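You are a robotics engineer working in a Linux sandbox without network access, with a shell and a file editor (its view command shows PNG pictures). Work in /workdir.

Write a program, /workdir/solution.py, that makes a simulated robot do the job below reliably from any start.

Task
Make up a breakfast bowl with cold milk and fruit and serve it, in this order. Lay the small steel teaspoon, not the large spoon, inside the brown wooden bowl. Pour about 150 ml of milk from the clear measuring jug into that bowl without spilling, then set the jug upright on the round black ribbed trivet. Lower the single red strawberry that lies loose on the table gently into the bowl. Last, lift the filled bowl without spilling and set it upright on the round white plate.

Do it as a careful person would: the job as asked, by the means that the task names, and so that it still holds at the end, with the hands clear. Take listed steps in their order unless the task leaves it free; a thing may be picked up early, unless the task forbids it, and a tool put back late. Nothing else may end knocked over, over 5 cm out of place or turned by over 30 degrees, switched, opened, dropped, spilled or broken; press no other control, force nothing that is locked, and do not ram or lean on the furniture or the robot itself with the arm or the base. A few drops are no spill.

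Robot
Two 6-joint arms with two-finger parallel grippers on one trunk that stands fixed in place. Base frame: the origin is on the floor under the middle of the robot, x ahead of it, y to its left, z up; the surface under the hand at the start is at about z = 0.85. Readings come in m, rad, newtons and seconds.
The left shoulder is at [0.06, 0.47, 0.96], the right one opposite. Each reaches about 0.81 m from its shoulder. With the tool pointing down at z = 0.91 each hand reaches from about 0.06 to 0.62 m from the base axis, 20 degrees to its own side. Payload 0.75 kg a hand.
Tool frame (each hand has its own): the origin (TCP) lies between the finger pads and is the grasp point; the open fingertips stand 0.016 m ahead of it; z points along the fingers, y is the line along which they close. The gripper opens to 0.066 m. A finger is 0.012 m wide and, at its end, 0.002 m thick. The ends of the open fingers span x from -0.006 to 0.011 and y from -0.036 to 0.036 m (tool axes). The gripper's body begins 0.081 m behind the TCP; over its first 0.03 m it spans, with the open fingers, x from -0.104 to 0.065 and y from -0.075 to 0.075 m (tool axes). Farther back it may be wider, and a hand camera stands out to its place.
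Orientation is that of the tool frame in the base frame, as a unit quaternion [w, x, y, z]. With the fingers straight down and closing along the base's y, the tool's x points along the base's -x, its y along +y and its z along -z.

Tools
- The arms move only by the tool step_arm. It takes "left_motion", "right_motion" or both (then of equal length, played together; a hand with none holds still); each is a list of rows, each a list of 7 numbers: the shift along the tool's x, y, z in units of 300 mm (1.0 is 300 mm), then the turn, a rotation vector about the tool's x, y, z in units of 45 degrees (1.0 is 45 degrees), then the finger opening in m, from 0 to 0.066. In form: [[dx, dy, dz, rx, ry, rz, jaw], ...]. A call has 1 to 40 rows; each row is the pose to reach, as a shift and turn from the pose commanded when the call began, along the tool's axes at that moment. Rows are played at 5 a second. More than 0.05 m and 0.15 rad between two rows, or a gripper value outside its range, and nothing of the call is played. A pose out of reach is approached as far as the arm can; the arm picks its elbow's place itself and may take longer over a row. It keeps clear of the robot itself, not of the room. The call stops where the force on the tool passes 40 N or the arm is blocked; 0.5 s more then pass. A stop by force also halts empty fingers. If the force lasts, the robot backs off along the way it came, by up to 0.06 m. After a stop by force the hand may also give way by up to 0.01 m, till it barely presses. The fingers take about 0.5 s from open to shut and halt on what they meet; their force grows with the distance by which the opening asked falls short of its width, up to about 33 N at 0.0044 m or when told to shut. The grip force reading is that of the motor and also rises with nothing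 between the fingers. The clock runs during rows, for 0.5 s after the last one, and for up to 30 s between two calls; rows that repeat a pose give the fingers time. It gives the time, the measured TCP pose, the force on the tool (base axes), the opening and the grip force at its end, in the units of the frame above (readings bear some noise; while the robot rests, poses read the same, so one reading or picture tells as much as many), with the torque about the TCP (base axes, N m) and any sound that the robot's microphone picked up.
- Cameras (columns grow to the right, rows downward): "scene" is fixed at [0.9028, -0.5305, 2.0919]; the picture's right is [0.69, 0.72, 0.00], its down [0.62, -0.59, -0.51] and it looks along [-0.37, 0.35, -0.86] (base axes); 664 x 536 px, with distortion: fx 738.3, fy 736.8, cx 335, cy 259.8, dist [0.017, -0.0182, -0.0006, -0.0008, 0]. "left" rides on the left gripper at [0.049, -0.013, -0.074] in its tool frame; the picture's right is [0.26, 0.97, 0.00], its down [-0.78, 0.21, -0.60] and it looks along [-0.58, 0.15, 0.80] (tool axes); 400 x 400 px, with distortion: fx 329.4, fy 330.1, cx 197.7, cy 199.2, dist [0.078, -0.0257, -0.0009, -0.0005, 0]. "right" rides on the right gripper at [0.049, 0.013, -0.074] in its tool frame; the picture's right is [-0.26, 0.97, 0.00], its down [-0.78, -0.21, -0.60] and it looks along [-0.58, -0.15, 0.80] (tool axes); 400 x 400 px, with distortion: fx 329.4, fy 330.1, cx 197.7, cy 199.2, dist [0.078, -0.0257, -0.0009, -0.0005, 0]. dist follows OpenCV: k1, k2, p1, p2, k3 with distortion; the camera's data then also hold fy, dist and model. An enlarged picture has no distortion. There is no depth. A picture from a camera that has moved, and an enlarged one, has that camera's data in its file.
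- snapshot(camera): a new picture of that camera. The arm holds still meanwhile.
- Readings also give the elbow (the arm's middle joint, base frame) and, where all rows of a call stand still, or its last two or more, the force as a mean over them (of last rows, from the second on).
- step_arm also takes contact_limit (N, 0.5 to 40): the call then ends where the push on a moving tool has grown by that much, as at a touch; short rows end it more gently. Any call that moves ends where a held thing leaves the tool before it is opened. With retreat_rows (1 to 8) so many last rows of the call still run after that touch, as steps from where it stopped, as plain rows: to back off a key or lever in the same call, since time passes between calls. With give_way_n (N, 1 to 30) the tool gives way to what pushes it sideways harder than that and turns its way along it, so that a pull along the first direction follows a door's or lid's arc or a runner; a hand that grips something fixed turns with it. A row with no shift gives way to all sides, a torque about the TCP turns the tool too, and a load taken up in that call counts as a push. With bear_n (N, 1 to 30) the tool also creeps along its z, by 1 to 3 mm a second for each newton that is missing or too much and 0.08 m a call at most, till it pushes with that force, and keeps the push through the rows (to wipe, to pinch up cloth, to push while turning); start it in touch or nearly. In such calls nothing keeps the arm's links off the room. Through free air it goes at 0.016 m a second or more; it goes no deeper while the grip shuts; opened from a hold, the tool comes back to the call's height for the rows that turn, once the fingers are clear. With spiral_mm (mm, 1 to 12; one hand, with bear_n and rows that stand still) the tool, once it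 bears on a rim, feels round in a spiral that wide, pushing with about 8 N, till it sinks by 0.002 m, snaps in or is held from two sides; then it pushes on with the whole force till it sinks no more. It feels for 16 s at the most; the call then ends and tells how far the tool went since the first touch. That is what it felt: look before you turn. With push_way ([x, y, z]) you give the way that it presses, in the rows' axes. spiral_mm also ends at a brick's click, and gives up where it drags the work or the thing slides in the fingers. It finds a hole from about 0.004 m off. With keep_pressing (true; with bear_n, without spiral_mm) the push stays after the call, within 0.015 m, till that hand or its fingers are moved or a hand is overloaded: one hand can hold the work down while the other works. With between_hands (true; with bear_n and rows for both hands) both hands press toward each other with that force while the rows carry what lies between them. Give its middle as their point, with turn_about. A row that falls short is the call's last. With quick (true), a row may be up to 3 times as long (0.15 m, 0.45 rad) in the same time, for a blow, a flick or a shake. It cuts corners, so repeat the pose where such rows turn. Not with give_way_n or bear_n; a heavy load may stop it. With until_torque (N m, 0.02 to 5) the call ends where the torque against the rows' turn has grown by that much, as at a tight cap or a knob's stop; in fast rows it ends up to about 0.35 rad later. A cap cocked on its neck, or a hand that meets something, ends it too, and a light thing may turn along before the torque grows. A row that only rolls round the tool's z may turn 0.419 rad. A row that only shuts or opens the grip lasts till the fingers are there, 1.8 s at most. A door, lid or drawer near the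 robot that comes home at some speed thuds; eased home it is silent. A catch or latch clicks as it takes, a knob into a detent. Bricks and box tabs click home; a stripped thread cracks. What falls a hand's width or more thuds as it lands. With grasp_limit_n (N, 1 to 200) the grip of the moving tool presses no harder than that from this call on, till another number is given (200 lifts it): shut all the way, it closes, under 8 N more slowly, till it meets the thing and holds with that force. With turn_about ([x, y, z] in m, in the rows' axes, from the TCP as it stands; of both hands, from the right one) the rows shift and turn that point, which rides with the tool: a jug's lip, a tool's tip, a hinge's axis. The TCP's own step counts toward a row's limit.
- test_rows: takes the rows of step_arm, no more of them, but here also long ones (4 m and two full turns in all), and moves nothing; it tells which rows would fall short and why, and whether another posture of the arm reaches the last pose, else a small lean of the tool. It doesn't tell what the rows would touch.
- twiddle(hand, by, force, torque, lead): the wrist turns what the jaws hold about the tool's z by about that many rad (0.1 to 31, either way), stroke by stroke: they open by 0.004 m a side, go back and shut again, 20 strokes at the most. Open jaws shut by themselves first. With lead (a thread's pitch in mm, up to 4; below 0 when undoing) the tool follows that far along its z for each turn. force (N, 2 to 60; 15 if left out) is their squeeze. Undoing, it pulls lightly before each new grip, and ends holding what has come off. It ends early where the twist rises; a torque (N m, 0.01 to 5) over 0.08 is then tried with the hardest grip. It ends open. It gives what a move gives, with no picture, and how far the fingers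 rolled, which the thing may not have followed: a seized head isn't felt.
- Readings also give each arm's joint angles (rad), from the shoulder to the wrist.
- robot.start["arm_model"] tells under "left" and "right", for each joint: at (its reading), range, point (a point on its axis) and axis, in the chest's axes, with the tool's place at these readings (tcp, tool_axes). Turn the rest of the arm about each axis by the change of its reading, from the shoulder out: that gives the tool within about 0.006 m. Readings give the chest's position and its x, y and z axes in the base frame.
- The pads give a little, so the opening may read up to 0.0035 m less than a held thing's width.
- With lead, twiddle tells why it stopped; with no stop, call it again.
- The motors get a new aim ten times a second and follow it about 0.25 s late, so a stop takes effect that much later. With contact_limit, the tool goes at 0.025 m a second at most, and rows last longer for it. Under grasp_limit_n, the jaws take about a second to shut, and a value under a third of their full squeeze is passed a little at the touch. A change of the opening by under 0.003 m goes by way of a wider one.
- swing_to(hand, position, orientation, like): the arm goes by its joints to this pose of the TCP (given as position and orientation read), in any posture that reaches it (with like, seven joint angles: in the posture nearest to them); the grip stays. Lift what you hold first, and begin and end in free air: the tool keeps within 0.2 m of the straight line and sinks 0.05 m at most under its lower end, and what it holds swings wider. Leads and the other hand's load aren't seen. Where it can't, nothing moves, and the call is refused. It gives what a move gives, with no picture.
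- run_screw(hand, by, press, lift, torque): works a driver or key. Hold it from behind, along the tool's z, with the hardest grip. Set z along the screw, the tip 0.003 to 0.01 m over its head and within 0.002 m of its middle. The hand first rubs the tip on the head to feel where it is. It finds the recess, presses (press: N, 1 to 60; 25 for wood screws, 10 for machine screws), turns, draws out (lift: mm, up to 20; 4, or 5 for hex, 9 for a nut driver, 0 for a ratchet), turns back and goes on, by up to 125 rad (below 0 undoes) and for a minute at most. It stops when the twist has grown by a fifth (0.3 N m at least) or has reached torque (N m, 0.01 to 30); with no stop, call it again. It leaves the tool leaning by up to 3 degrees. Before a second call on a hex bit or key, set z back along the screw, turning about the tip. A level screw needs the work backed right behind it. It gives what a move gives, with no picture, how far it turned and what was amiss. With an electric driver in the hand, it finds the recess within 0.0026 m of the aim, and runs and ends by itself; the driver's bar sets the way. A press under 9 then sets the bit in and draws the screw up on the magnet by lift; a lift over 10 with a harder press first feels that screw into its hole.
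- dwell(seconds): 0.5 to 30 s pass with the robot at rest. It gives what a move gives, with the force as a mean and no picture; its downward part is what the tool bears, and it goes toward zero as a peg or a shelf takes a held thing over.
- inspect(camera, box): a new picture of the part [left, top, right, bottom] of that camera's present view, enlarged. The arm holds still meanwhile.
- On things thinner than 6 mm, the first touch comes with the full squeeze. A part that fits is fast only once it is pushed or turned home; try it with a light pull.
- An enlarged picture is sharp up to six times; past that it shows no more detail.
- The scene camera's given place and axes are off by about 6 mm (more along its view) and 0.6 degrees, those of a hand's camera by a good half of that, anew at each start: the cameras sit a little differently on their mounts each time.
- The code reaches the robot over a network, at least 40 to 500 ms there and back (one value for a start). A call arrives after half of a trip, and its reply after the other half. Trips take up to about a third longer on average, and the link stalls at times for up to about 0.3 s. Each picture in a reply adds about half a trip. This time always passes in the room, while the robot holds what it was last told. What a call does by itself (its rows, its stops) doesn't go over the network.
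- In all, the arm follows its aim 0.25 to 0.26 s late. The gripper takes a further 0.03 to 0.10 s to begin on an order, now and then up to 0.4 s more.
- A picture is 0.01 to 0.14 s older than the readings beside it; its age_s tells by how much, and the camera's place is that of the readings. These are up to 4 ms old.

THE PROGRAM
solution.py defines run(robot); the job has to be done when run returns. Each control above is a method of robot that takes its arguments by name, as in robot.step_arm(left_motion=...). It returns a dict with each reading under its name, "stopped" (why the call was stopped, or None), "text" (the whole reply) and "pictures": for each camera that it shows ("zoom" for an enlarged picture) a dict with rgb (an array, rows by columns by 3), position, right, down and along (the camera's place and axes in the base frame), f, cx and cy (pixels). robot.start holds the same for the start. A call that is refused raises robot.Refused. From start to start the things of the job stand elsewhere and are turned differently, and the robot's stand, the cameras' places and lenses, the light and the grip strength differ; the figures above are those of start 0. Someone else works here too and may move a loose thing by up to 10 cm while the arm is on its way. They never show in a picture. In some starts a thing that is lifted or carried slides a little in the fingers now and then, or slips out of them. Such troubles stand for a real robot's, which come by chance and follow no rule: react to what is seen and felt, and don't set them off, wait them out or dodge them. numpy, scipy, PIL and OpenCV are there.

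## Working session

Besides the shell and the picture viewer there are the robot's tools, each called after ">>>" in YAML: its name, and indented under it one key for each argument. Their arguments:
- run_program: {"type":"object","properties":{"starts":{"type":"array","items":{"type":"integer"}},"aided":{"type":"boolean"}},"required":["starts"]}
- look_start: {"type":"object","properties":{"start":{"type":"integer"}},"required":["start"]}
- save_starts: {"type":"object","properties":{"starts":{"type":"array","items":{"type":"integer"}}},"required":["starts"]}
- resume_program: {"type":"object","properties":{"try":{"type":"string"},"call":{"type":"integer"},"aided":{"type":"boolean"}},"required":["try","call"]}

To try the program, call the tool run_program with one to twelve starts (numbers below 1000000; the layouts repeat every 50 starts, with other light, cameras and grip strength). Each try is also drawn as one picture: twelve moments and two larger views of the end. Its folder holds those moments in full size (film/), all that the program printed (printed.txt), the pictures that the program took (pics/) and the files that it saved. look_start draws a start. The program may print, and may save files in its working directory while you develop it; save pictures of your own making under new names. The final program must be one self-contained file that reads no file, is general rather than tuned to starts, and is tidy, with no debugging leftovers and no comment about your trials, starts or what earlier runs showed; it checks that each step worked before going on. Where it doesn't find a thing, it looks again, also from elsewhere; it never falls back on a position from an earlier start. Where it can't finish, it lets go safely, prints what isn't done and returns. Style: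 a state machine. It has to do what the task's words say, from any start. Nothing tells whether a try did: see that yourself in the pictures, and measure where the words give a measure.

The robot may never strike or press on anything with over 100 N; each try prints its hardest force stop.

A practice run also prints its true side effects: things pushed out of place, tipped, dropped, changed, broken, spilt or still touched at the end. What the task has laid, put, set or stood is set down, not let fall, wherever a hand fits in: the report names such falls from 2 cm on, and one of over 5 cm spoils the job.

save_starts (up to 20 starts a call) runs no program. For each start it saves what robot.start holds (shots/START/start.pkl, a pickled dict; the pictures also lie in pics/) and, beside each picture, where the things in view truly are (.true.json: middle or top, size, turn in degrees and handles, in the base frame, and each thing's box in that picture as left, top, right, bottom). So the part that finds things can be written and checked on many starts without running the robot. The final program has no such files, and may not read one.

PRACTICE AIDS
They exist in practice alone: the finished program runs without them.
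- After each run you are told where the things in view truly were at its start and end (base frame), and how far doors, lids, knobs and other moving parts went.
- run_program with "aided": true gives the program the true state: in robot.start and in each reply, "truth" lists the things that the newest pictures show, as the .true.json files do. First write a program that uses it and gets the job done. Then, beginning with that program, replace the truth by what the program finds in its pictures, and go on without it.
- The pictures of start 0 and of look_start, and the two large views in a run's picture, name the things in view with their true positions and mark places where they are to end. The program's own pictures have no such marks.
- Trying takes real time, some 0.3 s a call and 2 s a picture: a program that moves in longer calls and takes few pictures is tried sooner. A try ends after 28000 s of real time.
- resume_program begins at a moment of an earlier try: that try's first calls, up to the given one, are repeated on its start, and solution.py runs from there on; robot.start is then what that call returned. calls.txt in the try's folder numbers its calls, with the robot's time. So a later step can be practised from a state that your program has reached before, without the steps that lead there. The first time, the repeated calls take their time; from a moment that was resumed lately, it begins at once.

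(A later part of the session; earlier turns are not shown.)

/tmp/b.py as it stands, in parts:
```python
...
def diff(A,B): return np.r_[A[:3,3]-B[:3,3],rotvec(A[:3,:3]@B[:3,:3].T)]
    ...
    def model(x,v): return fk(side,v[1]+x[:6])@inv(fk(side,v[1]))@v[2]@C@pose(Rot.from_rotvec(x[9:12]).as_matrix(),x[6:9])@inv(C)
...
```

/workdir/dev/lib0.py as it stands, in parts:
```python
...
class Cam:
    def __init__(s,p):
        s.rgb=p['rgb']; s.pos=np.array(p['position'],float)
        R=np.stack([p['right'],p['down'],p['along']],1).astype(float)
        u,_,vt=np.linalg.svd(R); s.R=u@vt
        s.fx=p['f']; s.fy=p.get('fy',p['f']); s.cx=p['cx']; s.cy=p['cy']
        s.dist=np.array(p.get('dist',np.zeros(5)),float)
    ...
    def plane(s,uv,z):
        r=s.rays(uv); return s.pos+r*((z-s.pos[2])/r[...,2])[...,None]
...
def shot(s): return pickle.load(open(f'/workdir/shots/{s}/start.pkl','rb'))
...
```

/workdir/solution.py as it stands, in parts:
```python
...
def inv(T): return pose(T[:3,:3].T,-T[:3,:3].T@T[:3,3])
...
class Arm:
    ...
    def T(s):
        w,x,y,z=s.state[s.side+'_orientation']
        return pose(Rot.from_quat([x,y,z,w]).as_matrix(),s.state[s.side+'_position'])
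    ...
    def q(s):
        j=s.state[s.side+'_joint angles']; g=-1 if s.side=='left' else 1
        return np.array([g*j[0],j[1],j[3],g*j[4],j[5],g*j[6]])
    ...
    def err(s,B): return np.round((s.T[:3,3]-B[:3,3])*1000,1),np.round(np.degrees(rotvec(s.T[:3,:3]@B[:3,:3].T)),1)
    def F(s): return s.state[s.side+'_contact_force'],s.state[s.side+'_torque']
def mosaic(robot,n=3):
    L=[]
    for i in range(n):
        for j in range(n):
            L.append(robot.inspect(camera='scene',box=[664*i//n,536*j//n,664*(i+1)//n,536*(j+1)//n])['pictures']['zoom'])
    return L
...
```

```bash
mkdir -p /workdir/dev/src; cd /workdir/dev/src; cat > a_base.py <<'E'
"""Breakfast bowl: teaspoon in, milk poured, jug on the trivet, strawberry in, bowl on the plate.

Everything is measured in one frame, that of the counter as the scene camera sees it. The hand
cameras find their place in it from the grain of the counter, which tells where the fingers
truly are. The job itself is the state machine in class Breakfast.
"""
import copy
from functools import cached_property

import cv2
import numpy as np
from scipy.optimize import least_squares
from scipy.spatial.transform import Rotation

TABLE = 0.85
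OPEN = 0.066
UP = np.array([0.0, 0.0, 1.0])
rad = np.radians


class Trouble(Exception):
    """A step did not go as planned."""


class Slipped(Trouble):
    """The held thing is no longer between the fingers."""


# ---------------------------------------------------------------- geometry

def rot_x(a):
    c, s = np.cos(a), np.sin(a)
    return np.array([[1, 0, 0], [0, c, -s], [0, s, c]])


def rot_y(a):
    c, s = np.cos(a), np.sin(a)
    return np.array([[c, 0, s], [0, 1, 0], [-s, 0, c]])


def rot_z(a):
    c, s = np.cos(a), np.sin(a)
    return np.array([[c, -s, 0], [s, c, 0], [0, 0, 1]])


def turn(vector):
    return Rotation.from_rotvec(vector).as_matrix()


def pose(axes, place=(0, 0, 0)):
    frame = np.eye(4)
    frame[:3, :3], frame[:3, 3] = axes, place
    return frame


def shift(x=0.0, y=0.0, z=0.0):
    return pose(np.eye(3), (x, y, z))


def inverse(frame):
    return pose(frame[:3, :3].T, -frame[:3, :3].T @ frame[:3, 3])


def apply(frame, points):
    return np.asarray(points) @ frame[:3, :3].T + frame[:3, 3]


def nudge(frame, twist):
    """Shifts a frame and turns it about its own origin, both in base axes."""
    return pose(turn(twist[3:]) @ frame[:3, :3], frame[:3, 3] + twist[:3])


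def gap(start, end):
    """The twist that nudges start onto end."""
    spin = Rotation.from_matrix(end[:3, :3] @ start[:3, :3].T).as_rotvec()
    return np.r_[end[:3, 3] - start[:3, 3], spin]


def line(start, end):
    twist = gap(start, end)
    count = int(max(np.linalg.norm(twist[:3]) / 0.02, np.linalg.norm(twist[3:]) / 0.08)) + 1
    return [nudge(start, twist * (i + 1) / count) for i in range(count)]


def heading(angle):
    return np.stack([np.cos(angle), np.sin(angle), np.zeros_like(angle)], -1)


def bearing(vector):
    return np.arctan2(vector[1], vector[0])


def wrap(angle):
    return (angle + np.pi) % (2 * np.pi) - np.pi


def apart(a, b):
    """Distance on the counter's plane."""
    return np.linalg.norm((np.asarray(a) - b)[..., :2], axis=-1)


def unit(vectors):
    return vectors / (np.linalg.norm(vectors, axis=-1, keepdims=True) + 1e-12)


def table_grid(xs, ys, z=TABLE):
    x, y = np.meshgrid(xs, ys, indexing="ij")
    return np.stack([x, y, np.full_like(x, z)], -1)


# ---------------------------------------------------------------- pictures

def blur(image, sigma):
    return cv2.GaussianBlur(image, (0, 0), sigma)


def pixels(image, uv):
    """Interpolated values at uv; NaN outside the picture."""
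    flat = uv.reshape(-1, 2).astype(np.float32)
    padded = np.pad(flat, ((0, -len(flat) % 1024), (0, 0))).reshape(-1, 1024, 2)
    values = cv2.remap(image, padded, None, cv2.INTER_LINEAR, borderValue=(np.nan,) * 4)
    values = values.reshape((-1,) + image.shape[2:])[:len(flat)]
    return values.reshape(uv.shape[:-1] + image.shape[2:])


def steepest_drop(profiles, offsets):
    """Where each profile falls fastest, nearer places preferred, and by how much."""
    drop = np.nan_to_num(profiles[:, :-4] - profiles[:, 4:])
    at = offsets[2:-2]
    best = np.argmax(drop * np.exp(-0.5 * (at / offsets[-1]) ** 2), 1)
    return at[best], drop[np.arange(len(best)), best]


class View:
    """A picture with its lens and the pose of its camera."""

    def __init__(self, data):
        self.rgb = np.asarray(data["rgb"], np.float32)
        axes = np.stack([data["right"], data["down"], data["along"]], 1)
        self.pose = pose(Rotation.from_matrix(axes).as_matrix(), data["position"])
        self.focal = np.array([data["f"], data.get("fy", data["f"])], float)
        self.centre = np.array([data["cx"], data["cy"]], float)
        self.dist = np.array(data.get("dist", np.zeros(5)), float)

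    def placed(self, frame):
        other = copy.copy(self)
        other.pose = frame
        return other

    @property
    def eye(self):
        return self.pose[:3, 3]

    def project(self, points):
        local = (np.asarray(points) - self.eye) @ self.pose[:3, :3]
        xy = local[..., :2] / np.maximum(local[..., 2:], 1e-3)
        if self.dist.any():
            k1, k2, p1, p2, k3 = self.dist
            x, y = np.clip(xy[..., 0], -2, 2), np.clip(xy[..., 1], -2, 2)
            r2 = np.minimum(x * x + y * y, 1.2)
            k = 1 + r2 * (k1 + r2 * (k2 + r2 * k3))
            xy = np.stack([x * k + 2 * p1 * x * y + p2 * (r2 + 2 * x * x),
                           y * k + 2 * p2 * x * y + p1 * (r2 + 2 * y * y)], -1)
        return xy * self.focal + self.centre

    def onto(self, uv, z):
        """The points at height z that these pixels show."""
        xy = ((np.asarray(uv, float) - self.centre) / self.focal).reshape(-1, 1, 2)
        xy = cv2.undistortPoints(xy, np.eye(3), self.dist)[:, 0]
        return cast(self.pose, np.c_[xy, np.ones(len(xy))], z)

    def sample(self, image, points):
        return pixels(image, self.project(points))

    def footprint(self, point):
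        """The size of a pixel at that point."""
        return np.linalg.norm(point - self.eye) / self.focal[0]

    @cached_property
    def soft(self):
        return blur(self.rgb, 0.9)

    @cached_property
    def bright(self):
        return np.log(self.soft.mean(2) + 20)

    @cached_property
    def dark(self):
        return -np.log(self.soft.max(2) + 60)

    @cached_property
    def white(self):
        return np.log(self.soft.min(2) + 60)

    @cached_property
    def saturation(self):
        return (self.soft.max(2) - self.soft.min(2)) / (self.soft.max(2) + 10)

    @cached_property
    def brown(self):
        red, blue = self.soft[..., 0], self.soft[..., 2]
        return np.minimum((red - blue) / (red + blue + 10), 0.32)


def cast(camera, rays, z=TABLE):
    """Where rays, given in the camera's axes, reach the height z."""
    rays = rays @ camera[:3, :3].T
    return camera[:3, 3] + rays * ((z - camera[2, 3]) / rays[:, 2:])


class CounterMap:
    """The fine grain of the counter seen from above, by which a hand camera finds its pose."""

    CELL = 0.001
    GRID = table_grid(np.arange(0.15, 0.95, CELL), np.arange(-0.6, 0.68, CELL))
    PATCH = 20

    def __init__(self, views):
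        total = np.zeros(self.GRID.shape[:2], np.float32)
        count = total.copy()
        for view in views:
            window, grain, valid = self.grain(view, self.bare(view))
            total[window] += grain
            count[window] += valid
        self.image = total / np.maximum(count, 1)
        self.known = cv2.blur(np.minimum(count, 1), (2 * self.PATCH + 1,) * 2)

    @staticmethod
    def bare(view):
        """Log brightness where the picture may show bare counter, else NaN."""
        smooth, level = blur(view.bright, 1.2), view.soft.mean(2)
        slope = np.hypot(cv2.Sobel(smooth, -1, 1, 0), cv2.Sobel(smooth, -1, 0, 1)) / 8
        other = (view.saturation > 0.27) | (slope > 0.028) | (view.soft.min(2) > 252)
        other |= level < 0.45 * np.percentile(level, 90)
        other[[0, -1]] = other[:, [0, -1]] = True
        other = cv2.dilate(other.astype(np.uint8), np.ones((7, 7), np.uint8))
        return np.where(other, np.float32(np.nan), view.bright)

    def grain(self, view, bare):
        seen = np.argwhere(np.isfinite(view.sample(bare, self.GRID[::8, ::8]))) * 8
        low, high = (np.maximum(seen.min(0) - 16, 0), seen.max(0) + 16) if len(seen) else ((0, 0), (8, 8))
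        window = np.s_[low[0]:high[0], low[1]:high[1]]
        flat = view.sample(bare, self.GRID[window])
        valid = np.isfinite(flat).astype(np.float32)

        def mean(image, sigma):
            return blur(image, sigma) / (blur(valid, sigma) + 1e-6) * valid

        flat = np.nan_to_num(flat)
        grain = mean(flat, 0.9) - mean(flat, 5)
        grain -= mean(grain, 5)
        return window, np.clip(grain / (np.sqrt(mean(grain ** 2, 8)) + 0.0025), -2.5, 2.5), valid

    def matches(self, view, bare, reach):
        """Pairs of points: where the view puts a patch of the counter, and where the map has it."""
        window, grain, valid = self.grain(view, bare)
        half, side = self.PATCH, 2 * self.PATCH + 1
        usable = (cv2.blur(valid, (side, side)) > 0.45) & (self.known[window] > 0.3)
        stride = int(np.clip(np.sqrt(usable.sum() / 200), 8, 30))
        padded = np.pad(self.image, reach)
        pairs = []
        for i in range(0, len(grain) - side, stride):
            for j in range(0, grain.shape[1] - side, stride):
                if not usable[i + half, j + half]:
                    continue
                patch = grain[i:i + side, j:j + side]
                top, left = window[0].start + i, window[1].start + j
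                area = padded[top:top + side + 2 * reach, left:left + side + 2 * reach]
                score = cv2.matchTemplate(area, patch, cv2.TM_CCORR) / (np.linalg.norm(patch) + 1e-6)
                a, b = np.unravel_index(np.argmax(score), score.shape)
                if score[a, b] > 6 and 0 < a < 2 * reach and 0 < b < 2 * reach:
                    peak = np.array([score[a - 1:a + 2, b], score[a, b - 1:b + 2]])
                    fine = 0.5 * (peak @ [1, 0, -1]) / (peak @ [1, -2, 1] - 1e-9)
                    point = self.GRID[top + half, left + half]
                    pairs.append([point, point + np.r_[fine + (a, b) - reach, 0] * self.CELL])
        return np.reshape(pairs, (-1, 2, 3))

    def locate(self, view, reach):
        """The camera's pose, with the matched rays and points; None if too little matches."""
        bare, guess, twist = self.bare(view), view.pose, np.zeros(6)
        for reach, tolerance in ((reach, 0.004), (12, 0.002), (6, 0.0013)):
            camera = nudge(guess, twist)
            pairs = self.matches(view.placed(camera), bare, reach)
            if len(pairs) < 12:
                return None
            agree = cv2.findHomography(pairs[:, 0, :2], pairs[:, 1, :2], cv2.RANSAC, tolerance)[1][:, 0] > 0
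            if agree.sum() < 12:
                return None
            rays, points = unit(apply(inverse(camera), pairs[agree, 0])), pairs[agree, 1]
            twist = least_squares(
                lambda x: np.r_[sighting_error(nudge(guess, x), rays, points), x[:3] / 0.01, x[3:] / 0.04],
                twist, loss="soft_l1", x_scale=1e-3).x
        if agree.mean() < 0.6 or np.abs(twist[:3]).max() > 0.05 or np.abs(twist[3:]).max() > 0.2:
            return None
        return nudge(guess, twist), rays, points


def sighting_error(camera, rays, points):
    """How far the rays miss their points, in units of the matching noise."""
    local = apply(inverse(camera), points)
    distance = np.linalg.norm(local, axis=1, keepdims=True)
    return ((local - rays * distance) / (0.0003 + 0.0006 * distance)).ravel()

E
cat > c_arm.py <<'E'

# ---------------------------------------------------------------- arms

class Kinematics:
    """Waist, shoulder, elbow and a roll-pitch-roll wrist; all angles right-handed."""

    def __init__(self, model, chest):
        self.used = [i for i, (low, high) in enumerate(model["range"]) if high > low]
        mirror = np.sign(model["axis"][0][2])
        self.sign = np.array([mirror, 1, 1, mirror, 1, mirror])
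        self.limits = np.sort(np.array(model["range"])[self.used] * self.sign[:, None], 1)
        shoulder, elbow, wrist = np.array(model["point"])[self.used][[1, 2, 4]]
        self.shoulder = shoulder + chest
        self.upper = np.linalg.norm(elbow - shoulder)
        self.fore = np.linalg.norm(wrist - elbow)
        self.hand = np.linalg.norm(model["tcp"] - wrist)
        self.crook = np.arccos((elbow - shoulder)[2] / self.upper) - model["at"][1]

    def angles(self, reading):
        return np.array(reading)[self.used] * self.sign

    def reading(self, q):
        reading = np.zeros(7)
        reading[self.used] = q * self.sign
        return reading.tolist()

    def chain(self, q):
        """The tool's pose, and a point on and the axis of each joint."""
        waist = rot_z(q[0])
        fore = waist @ rot_y(q[1] + q[2]) @ rot_z(q[3])
        tool = fore @ rot_y(q[4]) @ rot_z(q[5])
        elbow = self.shoulder + self.upper * (waist @ rot_y(q[1] + self.crook))[:, 2]
        wrist = elbow + self.fore * fore[:, 2]
        points = np.array([self.shoulder, self.shoulder, elbow, wrist, wrist, wrist])
        axes = np.array([UP, waist[:, 1], waist[:, 1], fore[:, 2], fore[:, 1], tool[:, 2]])
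        return pose(tool, wrist + self.hand * tool[:, 2]), points, axes

    def forward(self, q):
        return self.chain(q)[0]

    def postures(self, tool):
        """The two wrist postures that give this pose; none when it is too far away."""
        wrist = tool[:3, 3] - self.hand * tool[:3, 2] - self.shoulder
        cos = (wrist @ wrist - self.upper ** 2 - self.fore ** 2) / (2 * self.upper * self.fore)
        if abs(cos) > 1:
            return []
        bend, waist = np.arccos(cos), bearing(wrist)
        lean = np.arctan2(np.hypot(*wrist[:2]), wrist[2])
        lean -= np.arctan2(self.fore * np.sin(bend), self.upper + self.fore * cos)
        m = (rot_z(waist) @ rot_y(lean + bend)).T @ tool[:3, :3]
        roll, pitch = np.arctan2(m[1, 2], m[0, 2]), np.arccos(np.clip(m[2, 2], -1, 1))
        spin = np.arctan2(m[2, 1], -m[2, 0])
        arm = [waist, lean - self.crook, bend + self.crook]
        return [np.array(arm + [roll, pitch, spin]),
                np.array(arm + [wrap(roll + np.pi), -pitch, wrap(spin + np.pi)])]

    def nearest(self, tool, q):
        return min(self.postures(tool), key=lambda p: np.abs(wrap(p - q)).sum(), default=None)

    def route(self, tools, q):
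        """The postures along these poses from q on; None where the arm cannot follow."""
        path = []
        for tool in tools:
            before, q = q, self.nearest(tool, q)
            if q is None or np.abs(q - before).max() > 0.9 or self.room(q) < 0.01:
                return None
            path.append(q)
        return np.array(path)

    def room(self, path):
        """The least angle left to a joint's end or to the straight elbow."""
        path = np.atleast_2d(path)
        ends = np.minimum(path - self.limits[:, 0], self.limits[:, 1] - path).min()
        return min(ends, (path[:, 2] - self.crook).min() / 2)


class PoseError:
    """How far the tool truly lies from its reading, learnt from the poses that were seen.

    A Gaussian process whose main part is linear in the offsets and the sag of the joints and
    in the misplacement of the arm's foot and of the tool.
    """

    SPREAD = np.repeat([0.03, 0.008, 0.015, 0.003, 0.0007, 0.005], [6, 5, 3, 3, 3, 3])
    LOCAL = np.repeat([0.002, 0.008], 3)
    NOISE = np.repeat([0.0004, 0.002], 3)

    def __init__(self, kinematics):
        self.kinematics = kinematics
        self.seen = []

    def basis(self, q):
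        tool, points, axes = self.kinematics.chain(q)
        place, frame, eye, zero = tool[:3, 3], tool[:3, :3].T, np.eye(3), np.zeros((3, 3))
        joints = np.c_[np.cross(axes, place - points), axes]
        lever = np.cross(axes, apply(tool, (-0.01, 0, -0.11)) - points)[:, 2]
        sag = joints * np.tanh(lever / [1, 0.4, 0.3, 0.04, 0.04, 0.005])[:, None]
        foot = np.c_[np.cross(eye, place - points[0]), eye]
        return np.r_[joints, sag[1:], np.c_[eye * [1, 1, 0.1], zero], foot,
                     np.c_[frame, zero], np.c_[zero, frame]].T * self.SPREAD

    def kinship(self, q):
        return np.exp(-0.5 * (((self.postures - q) / [0.4, 0.3, 0.4, 0.6, 0.5, 0.8]) ** 2).sum(1))

    def add(self, q, twist, covariance):
        self.seen.append((q, self.basis(q), twist, covariance + np.diag(self.NOISE ** 2)))
        self.postures = np.array([seen[0] for seen in self.seen])
        basis = np.concatenate([seen[1] for seen in self.seen])
        kernel = basis @ basis.T + np.kron([self.kinship(p) for p in self.postures], np.diag(self.LOCAL ** 2))
        for i, seen in enumerate(self.seen):
            kernel[6 * i:6 * i + 6, 6 * i:6 * i + 6] += seen[3]
        weights = np.linalg.solve(kernel, np.concatenate([seen[2] for seen in self.seen]))
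        self.linear, self.local = basis.T @ weights, weights.reshape(-1, 6) * self.LOCAL ** 2

    def at(self, q):
        return self.basis(q) @ self.linear + self.kinship(q) @ self.local if self.seen else np.zeros(6)


# The three edges that outline a fingertip in the hand camera; y counts from the pad outward.
FINGER_EDGES = np.array([[[14.7, 15.5, -14.0], [8.6, 3.25, 15.4]],
                         [[8.6, 0.05, 15.4], [-0.7, 0.05, 15.4]],
                         [[-0.7, 0.05, 15.4], [-14.7, 3.9, -24.0]]]) / 1000
FINGERTIP = np.array([0.004, 0.0, 0.016])


def fit_camera_mount(view, opening):
    """How far the camera sits off its given place, from a view posed in the tool's frame."""
    along = np.linspace(0.12, 0.88, 10)[:, None]
    finger = FINGER_EDGES[:, :1] * (1 - along) + FINGER_EDGES[:, 1:] * along + (0, opening / 2, 0)
    points = np.r_[finger, finger * (1, -1, 1)]
    uv = view.project(points)
    normals = unit(uv[:, -1:] - uv[:, :1])[..., ::-1] * (-1, 1) * np.repeat([1, -1], 3)[:, None, None]
    points, normals = points.reshape(-1, 3), np.repeat(normals[:, 0], len(along), 0)
    trials = np.mgrid[-12:13:1.5, -12:13:1.5, -18:19:3].reshape(3, -1).T / 1000 @ view.pose[:3, :3].T
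    uv = view.project(points - trials[:, None])
    contrast = pixels(view.dark, uv - 4 * normals) - pixels(view.dark, uv + 4 * normals)
    offset = trials[np.argmax(np.clip(np.nan_to_num(contrast), -0.3, 0.3).mean(1))]
    for reach in (10, 5, 4):
        steps = np.arange(-reach, reach + 0.1, 0.33)
        uv = view.project(points - offset)
        at, drop = steepest_drop(pixels(view.dark, uv[:, None] + normals[:, None] * steps[:, None]), steps)
        fit = least_squares(lambda x: (((view.project(points - x) - uv) * normals).sum(1) - at) * (drop > 0.04),
                            offset, loss="soft_l1", x_scale=1e-3)
        offset = fit.x
    return offset, np.mean((drop > 0.04) & (np.abs(fit.fun) < 1))


class Arm:
    """One arm with its hand camera. Poses are true ones; the readings are corrected for."""

    FRICTION = np.array([0.003, 0.012, 0.004, 0.003, 0.003, 0.003])

    def __init__(self, robot, side, readings):
        self.robot, self.side, self.readings = robot, side, readings
        self.kin = Kinematics(robot.start["arm_model"][side], np.array(robot.start["chest position"]))
        self.error = PoseError(self.kin)
        self.counter = None
        self.mounts = []
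        self.jaw = OPEN
        self.held = None
        self.strain = np.zeros(6)

    def read(self, name):
        return self.readings[f"{self.side}_{name}"]

    @property
    def q(self):
        return self.kin.angles(self.read("joint angles"))

    @property
    def read_tool(self):
        return pose(Rotation.from_quat(np.roll(self.read("orientation"), -1)).as_matrix(), self.read("position"))

    @property
    def tool(self):
        return nudge(self.read_tool, self.error.at(self.q))

    # -- seeing

    def mounted(self, data):
        """The picture, posed in the tool's frame."""
        view = View(data)
        view = view.placed(inverse(self.read_tool) @ view.pose)
        if len(self.mounts) < 5 and self.read("opening") > 0.06:
            offset, support = fit_camera_mount(view, self.read("opening"))
            LOG(self.side, 'mount', offset * 1000, support)  #DEV
            if support > 0.6:
                self.mounts.append(offset)
        return view.placed(shift(*np.median(self.mounts or [np.zeros(3)], 0)) @ view.pose)

    def look(self):
        """A new picture of the hand camera, which also tells where the hand is."""
        view = self.mounted(self.robot.snapshot(camera=self.side)["pictures"][self.side])
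        return self.learn(view, self.q, self.read_tool)

    def learn(self, view, q, read_tool):
        guess = nudge(read_tool, self.error.at(q))
        found = self.counter.locate(view.placed(guess @ view.pose), 30 if self.error.seen else 70)
        if not found:
            LOG(self.side, 'look: no match')  #DEV
            return view.placed(guess @ view.pose)
        camera, rays, points = found
        tool = camera @ inverse(view.pose)
        errors = [sighting_error(nudge(tool, step) @ view.pose, rays, points) for step in 1e-5 * np.eye(7, 6)]
        slopes = (np.array(errors[:6]) - errors[6]) / 1e-5
        patches = len(np.unique(np.round(points / 0.04), axis=0))
        covariance = np.linalg.inv(slopes @ slopes.T) * 2 * len(points) / patches
        self.error.add(q, gap(read_tool, tool), covariance)
        LOG(self.side, 'look', len(points), 'err', FMT(gap(read_tool, tool)), 'new', FMT(gap(guess, tool)), 'sd', FMT(np.sqrt(np.diag(covariance))))  #DEV
        return view.placed(camera)

    # -- moving

    def route(self, tools, q=None):
        """The postures that truly bring the tool to these poses, or None."""
        q, path = self.q if q is None else q, []
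        for tool in tools:
            for _ in range(2):
                step = self.kin.route([nudge(tool, -self.error.at(q))], q)
                if step is None:
                    return None
                q = step[0]
            path.append(q)
        return np.array(path)

    def command(self, rows, **options):
        reply = self.robot.step_arm(**{f"{self.side}_motion": [[*map(float, row), self.jaw] for row in rows]},
                                    **options)
        self.readings.update(reply)
        if reply["stopped"] or 'sound' in reply['text']: LOG('STOP', reply["stopped"], [l for l in reply['text'].split('\n') if 'sound' in l])  #DEV
        if self.held and self.read("opening") < self.held:
            self.held = None
            raise Slipped("it slipped out of the fingers")
        return not reply["stopped"]

    def play(self, path, speed=0.15):
        """Runs through the postures, easing in and out, each joint led by its friction."""
        start = self.q
        path = np.r_[[start], path]
        tools = [self.kin.forward(q) for q in path]
        steps = np.array([gap(a, b) for a, b in zip(tools, tools[1:])])
        cost = np.max([np.linalg.norm(steps[:, :3], axis=1), 0.35 * np.linalg.norm(steps[:, 3:], axis=1),
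                       0.15 * np.abs(np.diff(path, axis=0)).max(1)], 0)
        clock = np.r_[0, np.cumsum(cost + 1e-9)] / speed
        phase = np.linspace(0, 1, int(clock[-1] * 5) + 4)[1:]
        times = clock[-1] * phase ** 2 * (3 - 2 * phase)
        aims, before, strain = [], start, self.strain
        for q in np.stack([np.interp(times, clock, joint) for joint in path.T], 1):
            strain = np.clip(strain + 3 * (q - before), -self.FRICTION, self.FRICTION)
            aims.append(self.kin.forward(q + strain - self.strain))
            before = q
        base = tools[0]
        for first in range(0, len(aims), 40):
            rows = [gap(np.eye(4), inverse(base) @ aim) / np.repeat([0.3, np.pi / 4], 3)
                    for aim in aims[first:first + 40]]
            if not self.command(rows):
                self.strain = np.zeros(6)
                return False
            base = aims[first + len(rows) - 1]
        self.strain = np.clip(strain + path[-1] - self.q, -self.FRICTION, self.FRICTION)
        return True

    def step(self, goal, speed=0.1):
        """One straight move; False if it was stopped."""
        path = self.route(line(self.tool, goal))
        if path is None:
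            raise Trouble("a pose is out of reach")
        done = self.play(path, speed)
        if VERBOSE: LOG('   step', self.side, goal[:3, 3], FMT(gap(goal, self.tool)), self.read('contact_force'))  #DEV
        return done

    def miss(self, goal):
        twist = gap(self.tool, goal)
        return max(np.linalg.norm(twist[:3]), 0.1 * np.linalg.norm(twist[3:]))

    def move(self, goal, within=0.004, speed=0.1):
        """Straight to the goal, correcting until the tool is there."""
        for _ in range(7):
            if self.miss(goal) < within:
                return
            self.step(goal, speed)
        if self.miss(goal) > within + 0.008:
            raise Trouble("the arm is held up")

    def swing(self, q):
        """By the joints to the posture q."""
        tool = self.kin.forward(q)
        self.readings.update(self.robot.swing_to(
            hand=self.side, position=tool[:3, 3].tolist(), like=self.kin.reading(q),
            orientation=np.roll(Rotation.from_matrix(tool[:3, :3]).as_quat(), 1).tolist()))
        self.strain = np.zeros(6)

    def set_jaw(self, opening, force=200):
        self.jaw, self.held = opening, None
        self.command(np.zeros((4 if opening else 9, 6)), grasp_limit_n=force)
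        return self.read("opening")

E
cat > z_dev.py <<'E'
import pickle as _pk, time as _time  #DEV
np.set_printoptions(suppress=True, linewidth=200, precision=3, legacy='1.25')  #DEV
VERBOSE = False  #DEV
def FMT(t): return '[%.1f %.1f %.1f | %.1f %.1f %.1f]' % (*(t[:3] * 1000), *np.degrees(t[3:]))  #DEV
_logf = None  #DEV
def LOG(*a):  #DEV
    global _logf  #DEV
    if _logf is None: _logf = open('log.txt', 'w')  #DEV
    print(*[round(float(x), 4) if isinstance(x, (float, np.floating)) else x for x in a], file=_logf, flush=True)  #DEV
E
cd /workdir; python3 - <<'E'
import pickle,json,sys
sys.path.insert(0,'dev')
from lib0 import *
X=pickle.load(open('dev/scenefix.pkl','rb'))
open('dev/fixtable.py','w').write('FIX='+repr({float(shot(s)['pictures']['scene']['position'][0]):np.round(x,5).tolist() for s,x in X.items()})+'''
def setup(robot):
    st=dict(robot.start); L,R=Arm(robot,'left',st),Arm(robot,'right',st)
    sc=View(st['pictures']['scene']); cam=nudge(sc.pose,np.array(FIX[float(sc.eye[0])]))
    first=[(a,a.mounted(st['pictures'][a.side]),a.q,a.read_tool) for a in (L,R)]
    for a,g in ((L,1),(R,-1)): a.play(np.linspace(a.q,[g*1.0,-0.3,1.6,0,1.7,0],20)[1:])
    tiles=[View(robot.inspect(camera='scene',box=[664*i//2,536*j//2,664*(i+1)//2,536*(j+1)//2])['pictures']['zoom']).placed(cam) for i in range(2) for j in range(2)]
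    L.counter=R.counter=CounterMap(tiles)
    for a,v,q,t in first: a.learn(v,q,t)
    def truth():
        T={}
        for t in robot.snapshot(camera='scene')['truth']:
            if 'top' in t: t['centre']=t['top']
            T.setdefault(t['name'],t)
        return T
    def zoom(P,r=0.15):
        u,v=sc.project(np.array(P)); k=r/sc.footprint(np.array(P))
        return robot.inspect(camera='scene',box=[max(0,int(u-k)),max(0,int(v-k)),min(664,int(u+k)),min(536,int(v+k))])
    return st,L,R,truth,zoom,cam
''')
E
cat > dev/e3.py <<'E'
VERBOSE=True
def run(robot):
    st,L,R,truth,zoom,cam=setup(robot); T=truth(); K=L.kin
    def jug():
        j=truth()['measuring jug']; return j
    j=T['measuring jug']; J=pose(rot_z(rad(j['yaw'])),np.r_[j['centre'][:2],TABLE])@shift(-.0145)
    b=np.r_[T['wooden bowl']['centre'][:2],0.95]; tr=np.array(T['trivet']['centre']); tr[2]=.868
    def pour(a,t): return pose(rot_z(a),b+UP*np.interp(t,[0,30,45,60],[.09,.055,.02,0]))@pose(rot_y(-rad(t)),(np.interp(t,[0,30,55],[.1,.06,.02]),0,0))@shift(.072,0,-.143)
    best=(-9,)
    for gm in (55,65,75):
      for s in (1,-1):
        for u in (1,-1):
          y=np.array([s,0,0.]);z=np.array([0,u*np.sin(rad(gm)),-np.cos(rad(gm))]); G=pose(np.stack([np.cross(y,z),y,z],1),[.0955,0,.1])@shift(-.003,0,0.003)
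          if G[2,0]>0 and gm>56: continue
          pre=J@G@shift(z=-.07); up=shift(z=.04)@J
          for q0 in K.postures(pre):
            p1=K.route(line(pre,J@G)+line(J@G,up@G),q0)
            if p1 is None: continue
            for a in np.arange(24)*np.pi/12:
                p2=K.route([x@G for x in line(up,pour(a,0))+[pour(a,t) for t in range(5,81,5)]],p1[-1])
                if p2 is None: continue
                for c in a+np.arange(-6,7)*np.pi/12:
                    V=pose(rot_z(c),tr)
                    p3=K.route([x@G for x in line(pour(a,0),shift(z=.03)@V)+[V]],p2[-17])
                    if p3 is None: continue
                    P=np.r_[p1,p2,p3]; sc=min(K.room(P),abs(P[:,4]).min(),0.3)-0.01*abs(np.diff(P,axis=0)).sum()-0.01*abs(q0[3])
                    if sc>best[0]: best=(sc,gm,s,u,G,q0,a,V,P)
    sc,gm,s,u,G,q0,a,V,P=best; LOG(best[:4],G[2,0],q0,a,P.min(0),P.max(0))
    def rep(l):
        j=jug(); E=L.tool@inverse(G); c=apply(E,(.0145,0,.0725))
        LOG(l,'jug',j['centre'],j['yaw'],j['tilt'],'| exp',c,np.degrees([bearing(E[:3,0]),np.arccos(E[2,2])]),'open',L.read('opening'),L.read('finger_force'),L.read('contact_force'),{k:v for k,v in j.items() if k not in('name','centre','size','yaw','tilt','handles','box')})
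    pre=J@G@shift(z=-.07)
    hi=K.route(line(pre,shift(z=.09)@pre),q0)
    qh=hi[-1] if hi is not None else q0+[0,-.25,0,0,0,0]
    L.play(np.linspace(L.q,[qh[0],-0.2,1.5,0,1.7,0],20)[1:]); L.look()
    L.swing(qh); LOG(L.q,qh); L.look(); L.move(pre); L.look()
    L.set_jaw(0.036); L.move(J@G@shift(z=-.04),0.002); L.look(); L.move(J@G,0.002,0.04); L.look(); zoom(L.tool[:3,3]); rep('at')
    L.set_jaw(0); rep('closed'); zoom(L.tool[:3,3])
    L.move(shift(z=.045)@J@G,speed=.04); rep('lifted'); zoom(L.tool[:3,3]); L.look(); rep('looked')
    L.play(L.route([x@G for x in line(shift(z=.045)@J,pour(a,0))]),0.08); rep('station')
    L.play(L.route([pour(a,t)@G for t in range(5,51,5)]),0.08); L.move(pour(a,50)@G); rep('50')
    D=[]
    for t in range(52,70,2):
        L.step(pour(a,t)@G); st.update(robot.dwell(seconds=1.5)); rep(t); o=zoom(b-[0,0,.02],.13); D.append(o)
    L.play(L.route([pour(a,t)@G for t in range(65,-1,-5)]),0.1); rep('back')
    L.play(L.route([x@G for x in line(pour(a,0),shift(z=.035)@V)]),0.08); rep('over')
    for z in np.arange(.025,-.011,-.005): L.step(shift(z=z)@V@G)
    rep('down'); zoom(L.tool[:3,3]); L.set_jaw(.036); rep('open'); L.move(L.tool@shift(z=-.07)); rep('away')
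    D.append(zoom(tr+[0,0,.07],.12)); D.append(zoom(b-[0,0,.07],.1))
    _pk.dump((D,cam),open('data.pkl','wb'))
E
cat dev/src/{a_base,c_arm,z_dev}.py dev/fixtable.py dev/e3.py > solution.py; python3 -c "import solution"
```

```text
(no output)
```

>>> run_program:
  starts: [1]
  aided: true

```text
start 1: the program ran to its end; ended at 150 s after 94 calls; force stops 0; side effects: wooden bowl was dragged, not carried; picture: runs/009_start1/film.png
truly, at the start (base frame, m): teaspoon middle [0.338, 0.037, 0.857], turned 177.0 degrees; wooden bowl middle [0.5, -0.029, 0.882], turned -90.0 degrees; measuring jug middle [0.364, 0.2, 0.922], turned -77.0 degrees; trivet top [0.706, 0.272, 0.868], turned 112.0 degrees; strawberry middle [0.318, -0.197, 0.863], turned -135.0 degrees; side plate middle [0.52, -0.312, 0.86], turned -134.0 degrees
truly, at the end (base frame, m): teaspoon middle [0.338, 0.037, 0.857], turned 177.0 degrees; wooden bowl middle [0.703, 0.057, 0.882], turned 156.0 degrees; measuring jug middle [0.717, 0.255, 0.94], turned -103.0 degrees; trivet top [0.706, 0.272, 0.868], turned 112.0 degrees; strawberry middle [0.318, -0.197, 0.863], turned -135.0 degrees; side plate middle [0.52, -0.312, 0.86], turned -134.0 degrees; trivet middle [0.706, 0.272, 0.859], turned 112.0 degrees; left hot plate heat dial middle [0.928, -0.04, 0.893], turned to 210.0 degrees (shut 210.0, open 0.0); enamel milk pot middle [1.037, 0.293, 0.9], turned -115.0 degrees
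truly, parts that move: kitchen scale tare button slides from 0 (shut) to 2 (open) mm: -0 at the start, -0 to -0 on the way, -0 at the end; left hot plate heat dial turns from 210 (shut) to 0 (open) degrees: 210 at the start, 210 to 210 on the way, 210 at the end; dial turns from 0 (shut) to 355 (open) degrees: 0 at the start, 0 to 0 on the way, 0 at the end
```

```bash
cd /workdir; cat runs/009_start1/log.txt | cut -c1-220; ls runs/009_start1/pics/*zoom.png | wc -l
```

```text
left mount [ 7.672  1.989 -8.523] 0.9667
right mount [-2.638 -4.959  1.247] 0.8667
left look 198 err [-5.7 -9.3 2.6 | -3.7 0.0 1.4] new [-5.7 -9.3 2.6 | -3.7 0.0 1.4] sd [0.2 0.5 0.5 | 0.1 0.1 0.0]
right look 147 err [-1.3 -1.5 1.0 | 1.2 0.5 -0.3] new [-1.3 -1.5 1.0 | 1.2 0.5 -0.3] sd [0.3 0.5 0.5 | 0.1 0.1 0.0]
(0.12910965498614646, 55, -1, 1) -0.8192 [-1.299  0.282  1.722  1.018  1.293 -1.911] 3.6652 [-1.339  0.299  1.052 -1.564  0.375 -1.945] [-0.49   0.694  1.748  1.094  1.251  0.387]
left mount [ 6.547  0.957 -8.527] 0.9
left look 164 err [-9.7 -10.7 3.5 | -3.7 1.1 1.3] new [-0.6 -0.1 -0.6 | -0.3 -0.0 -0.1] sd [1.1 0.6 1.4 | 0.1 0.2 0.1]
[-1.3    0.195  1.531  0.955  1.449 -1.663] [-1.299  0.195  1.533  0.97   1.444 -1.675]
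left mount [ 6.591  2.627 -9.581] 0.9167
left look 158 err [-9.0 -7.3 -1.6 | -3.5 1.5 -1.1] new [-1.8 0.5 0.9 | 0.1 0.3 -0.7] sd [0.4 0.6 0.7 | 0.1 0.1 0.1]
   step left [0.33  0.109 0.991] [3.3 -0.4 -5.3 | 0.4 -0.3 0.2] [-0.8, -4.3, 6.1]
   step left [0.33  0.109 0.991] [2.6 -0.3 -6.7 | 0.7 -0.3 0.2] [3.7, -4.5, -1.1]
   step left [0.33  0.109 0.991] [-0.3 0.1 -5.8 | 0.6 0.1 0.3] [7.0, -16.8, -2.8]
   step left [0.33  0.109 0.991] [-1.1 0.5 -1.5 | 0.6 0.3 -0.2] [1.5, -4.1, -6.5]
left mount [ 7.218  2.37  -9.159] 0.9667
left look 114 err [-10.2 -5.7 -4.6 | -3.5 2.1 -0.7] new [-0.5 0.4 -0.6 | 0.0 0.1 -0.2] sd [0.4 0.4 0.4 | 0.1 0.1 0.1]
   step left [0.354 0.115 0.974] [-1.2 -0.5 3.7 | -0.4 -0.1 -0.1] [0.3, -2.7, 5.6]
   step left [0.354 0.115 0.974] [-0.2 0.4 -0.8 | -0.2 -0.1 -0.1] [-0.7, -2.2, 5.0]
left look 121 err [-10.3 -5.8 -4.5 | -3.6 2.2 -0.6] new [-0.2 -0.2 0.1 | -0.0 0.1 -0.0] sd [0.3 0.3 0.4 | 0.1 0.1 0.1]
   step left [0.386 0.122 0.951] [0.2 -0.6 0.3 | -0.1 0.1 -0.4] [-5.3, 4.2, 3.9]
left look 112 err [-10.4 -5.3 -4.8 | -3.6 2.1 -0.5] new [-0.1 0.3 -0.1 | 0.0 0.0 -0.0] sd [0.3 0.3 0.3 | 0.1 0.1 0.1]
at jug [0.371, 0.204, 0.922] -71.0 0 | exp [0.365 0.2   0.923] [-77.427   0.137] open 0.0357 0.0 [-5.3, 4.2, 3.9] {'foot_top_z': [0.85, 0.995]}
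closed jug [0.373, 0.201, 0.922] -71.0 0 | exp [0.366 0.2   0.922] [-77.372   0.238] open 0.0097 32.3 [-0.6, -5.1, 6.1] {'foot_top_z': [0.85, 0.995]}
   step left [0.386 0.122 0.996] [-2.1 0.5 -15.1 | 0.3 1.0 0.7] [0.0, 1.8, -14.0]
   step left [0.386 0.122 0.996] [-1.1 1.1 -1.5 | -0.0 0.4 0.5] [0.2, 0.1, -13.3]
lifted jug [0.372, 0.202, 0.962] -72.0 3 | exp [0.362 0.201 0.966] [-76.453   0.371] open 0.0096 32.9 [0.2, 0.1, -13.3] {'foot_top_z': [0.884, 1.039]}
left look 121 err [-9.5 -6.1 -3.4 | -3.7 1.7 -0.8] new [0.1 -0.1 0.3 | -0.0 -0.1 0.0] sd [0.3 0.4 0.5 | 0.1 0.1 0.1]
looked jug [0.373, 0.201, 0.963] -72.0 4 | exp [0.362 0.201 0.966] [-76.439   0.339] open 0.0096 32.9 [0.2, 0.1, -13.3] {'foot_top_z': [0.885, 1.041]}
station jug [0.338, -0.126, 0.964] -146.0 3 | exp [ 0.335 -0.118  0.968] [-149.715    1.028] open 0.0096 32.7 [-7.5, 23.8, -5.6] {'foot_top_z': [0.887, 1.042]}
50 jug [0.38, -0.111, 0.977] -145.0 53 | exp [ 0.381 -0.1    0.983] [-150.777   49.075] open 0.0096 32.6 [-14.9, 18.2, -7.1] {'foot_top_z': [0.863, 1.091]}
   step left [ 0.362 -0.113  1.067] [2.7 -2.2 1.9 | -0.7 -0.1 -0.2] [6.9, -11.4, -0.6]
52 jug [0.387, -0.109, 0.98] -145.0 56 | exp [ 0.387 -0.098  0.985] [-150.813   52.374] open 0.0096 33.3 [7.1, -10.2, -1.7] {'foot_top_z': [0.867, 1.093]}
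   step left [ 0.369 -0.11   1.069] [2.0 0.4 -2.3 | -0.0 0.2 0.0] [8.1, -11.7, -4.3]
54 jug [0.389, -0.104, 0.979] -143.0 58 | exp [ 0.389 -0.093  0.984] [-149.671   54.418] open 0.0096 33.3 [3.5, -7.9, -4.3] {'foot_top_z': [0.866, 1.092]}
   step left [ 0.373 -0.107  1.071] [0.9 0.9 -1.9 | 0.4 -0.1 0.2] [-8.9, 7.8, -10.4]
56 jug [0.391, -0.102, 0.983] -143.0 59 | exp [ 0.391 -0.091  0.987] [-149.49    55.742] open 0.0096 32.8 [-6.3, 5.7, -8.6] {'foot_top_z': [0.87, 1.096]}
   step left [ 0.377 -0.105  1.072] [1.4 1.2 4.0 | -0.4 -0.2 0.2] [-14.9, 14.3, -5.3]
58 jug [0.393, -0.102, 0.988] -143.0 61 | exp [ 0.393 -0.091  0.993] [-150.485   58.077] open 0.0096 32.8 [-12.0, 11.4, -4.2] {'foot_top_z': [0.877, 1.1]}
   step left [ 0.381 -0.103  1.074] [0.9 0.8 2.4 | -0.5 0.3 0.2] [-9.2, 6.8, -1.8]
60 jug [0.393, -0.102, 0.987] -142.0 64 | exp [ 0.393 -0.091  0.991] [-150.018   60.575] open 0.0096 33.2 [-7.1, 7.3, -1.4] {'foot_top_z': [0.876, 1.098]}
   step left [ 0.384 -0.101  1.078] [0.8 0.8 -1.9 | 0.0 -0.1 0.1] [-15.9, 16.2, -5.3]
62 jug [0.394, -0.101, 0.989] -142.0 65 | exp [ 0.394 -0.09   0.993] [-149.79   62.25] open 0.0096 33.3 [-14.5, 14.8, -5.9] {'foot_top_z': [0.878, 1.099]}
   step left [ 0.388 -0.098  1.082] [0.7 0.2 2.4 | -0.2 0.1 0.3] [-17.1, 16.9, -5.2]
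64 jug [0.395, -0.101, 0.996] -141.0 67 | exp [ 0.396 -0.09   1.   ] [-150.054   64.39 ] open 0.0095 32.9 [-14.5, 14.8, -5.7] {'foot_top_z': [0.887, 1.106]}
   step left [ 0.392 -0.096  1.086] [-0.5 -0.3 1.5 | -0.2 -0.1 0.2] [-10.7, 8.4, -2.0]
66 jug [0.395, -0.1, 0.998] -141.0 69 | exp [ 0.396 -0.089  1.002] [-150.05    66.137] open 0.0095 33.5 [-9.2, 7.8, -2.1] {'foot_top_z': [0.889, 1.107]}
   step left [ 0.396 -0.094  1.089] [0.8 0.3 -1.9 | -0.0 0.2 0.3] [-17.5, 16.0, -5.5]
68 jug [0.398, -0.099, 0.999] -139.0 71 | exp [ 0.399 -0.088  1.002] [-149.72    68.227] open 0.0094 32.6 [-14.7, 13.3, -4.7] {'foot_top_z': [0.891, 1.106]}
back jug [0.34, -0.132, 0.961] -147.0 6 | exp [ 0.336 -0.122  0.969] [-149.827    1.143] open 0.0094 32.9 [-4.3, 23.9, -5.0] {'foot_top_z': [0.879, 1.044]}
over jug [0.713, 0.249, 0.965] -102.0 6 | exp [0.703 0.253 0.975] [-105.085    1.304] open 0.0094 33.2 [-24.9, 13.3, -6.9] {'foot_top_z': [0.882, 1.048]}
   step left [0.685 0.179 0.994] [2.3 -1.1 7.6 | -0.5 -0.4 0.1] [12.8, -8.2, 2.7]
   step left [0.685 0.179 0.989] [0.6 0.5 0.3 | 0.1 -0.2 -0.1] [-1.6, 1.5, -2.1]
   step left [0.685 0.179 0.984] [-0.0 0.1 1.8 | -0.1 -0.3 0.1] [4.2, -2.5, 4.7]
   step left [0.685 0.179 0.979] [-0.8 -4.0 -0.4 | 0.8 -0.4 -0.9] [-15.5, 8.7, 2.2]
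   step left [0.685 0.179 0.974] [-0.4 -3.7 2.5 | 0.5 -0.7 -0.7] [4.0, -5.1, 7.9]
   step left [0.685 0.179 0.969] [-0.1 -2.9 5.3 | 0.2 -1.1 -0.6] [9.8, -8.6, 10.8]
   step left [0.685 0.179 0.964] [0.4 -2.7 10.2 | -0.5 -1.0 -0.4] [5.9, -8.4, 14.3]
   step left [0.685 0.179 0.959] [1.6 -2.5 14.8 | -1.3 -1.6 -0.1] [2.3, -5.2, 16.9]
down jug [0.714, 0.252, 0.941] -104.0 0 | exp [0.705 0.255 0.944] [-105.159    2.065] open 0.0099 32.9 [2.3, -5.2, 16.9] {'foot_top_z': [0.868, 1.013]}
open jug [0.717, 0.255, 0.94] -103.0 0 | exp [0.7   0.263 0.912] [-103.615    1.825] open 0.0357 0.1 [1.8, -1.7, 4.3] {'foot_top_z': [0.868, 1.013]}
   step left [0.632 0.198 0.984] [1.3 0.9 -10.4 | -0.2 1.1 0.2] [19.6, -11.3, -0.9]
   step left [0.632 0.198 0.984] [-1.3 -1.4 0.1 | -0.0 0.2 0.3] [17.5, -8.1, -4.1]
away jug [0.717, 0.255, 0.94] -103.0 0 | exp [0.644 0.276 0.954] [-103.348    2.012] open 0.0359 0.1 [17.5, -8.1, -4.1] {'foot_top_z': [0.868, 1.013]}
19
```

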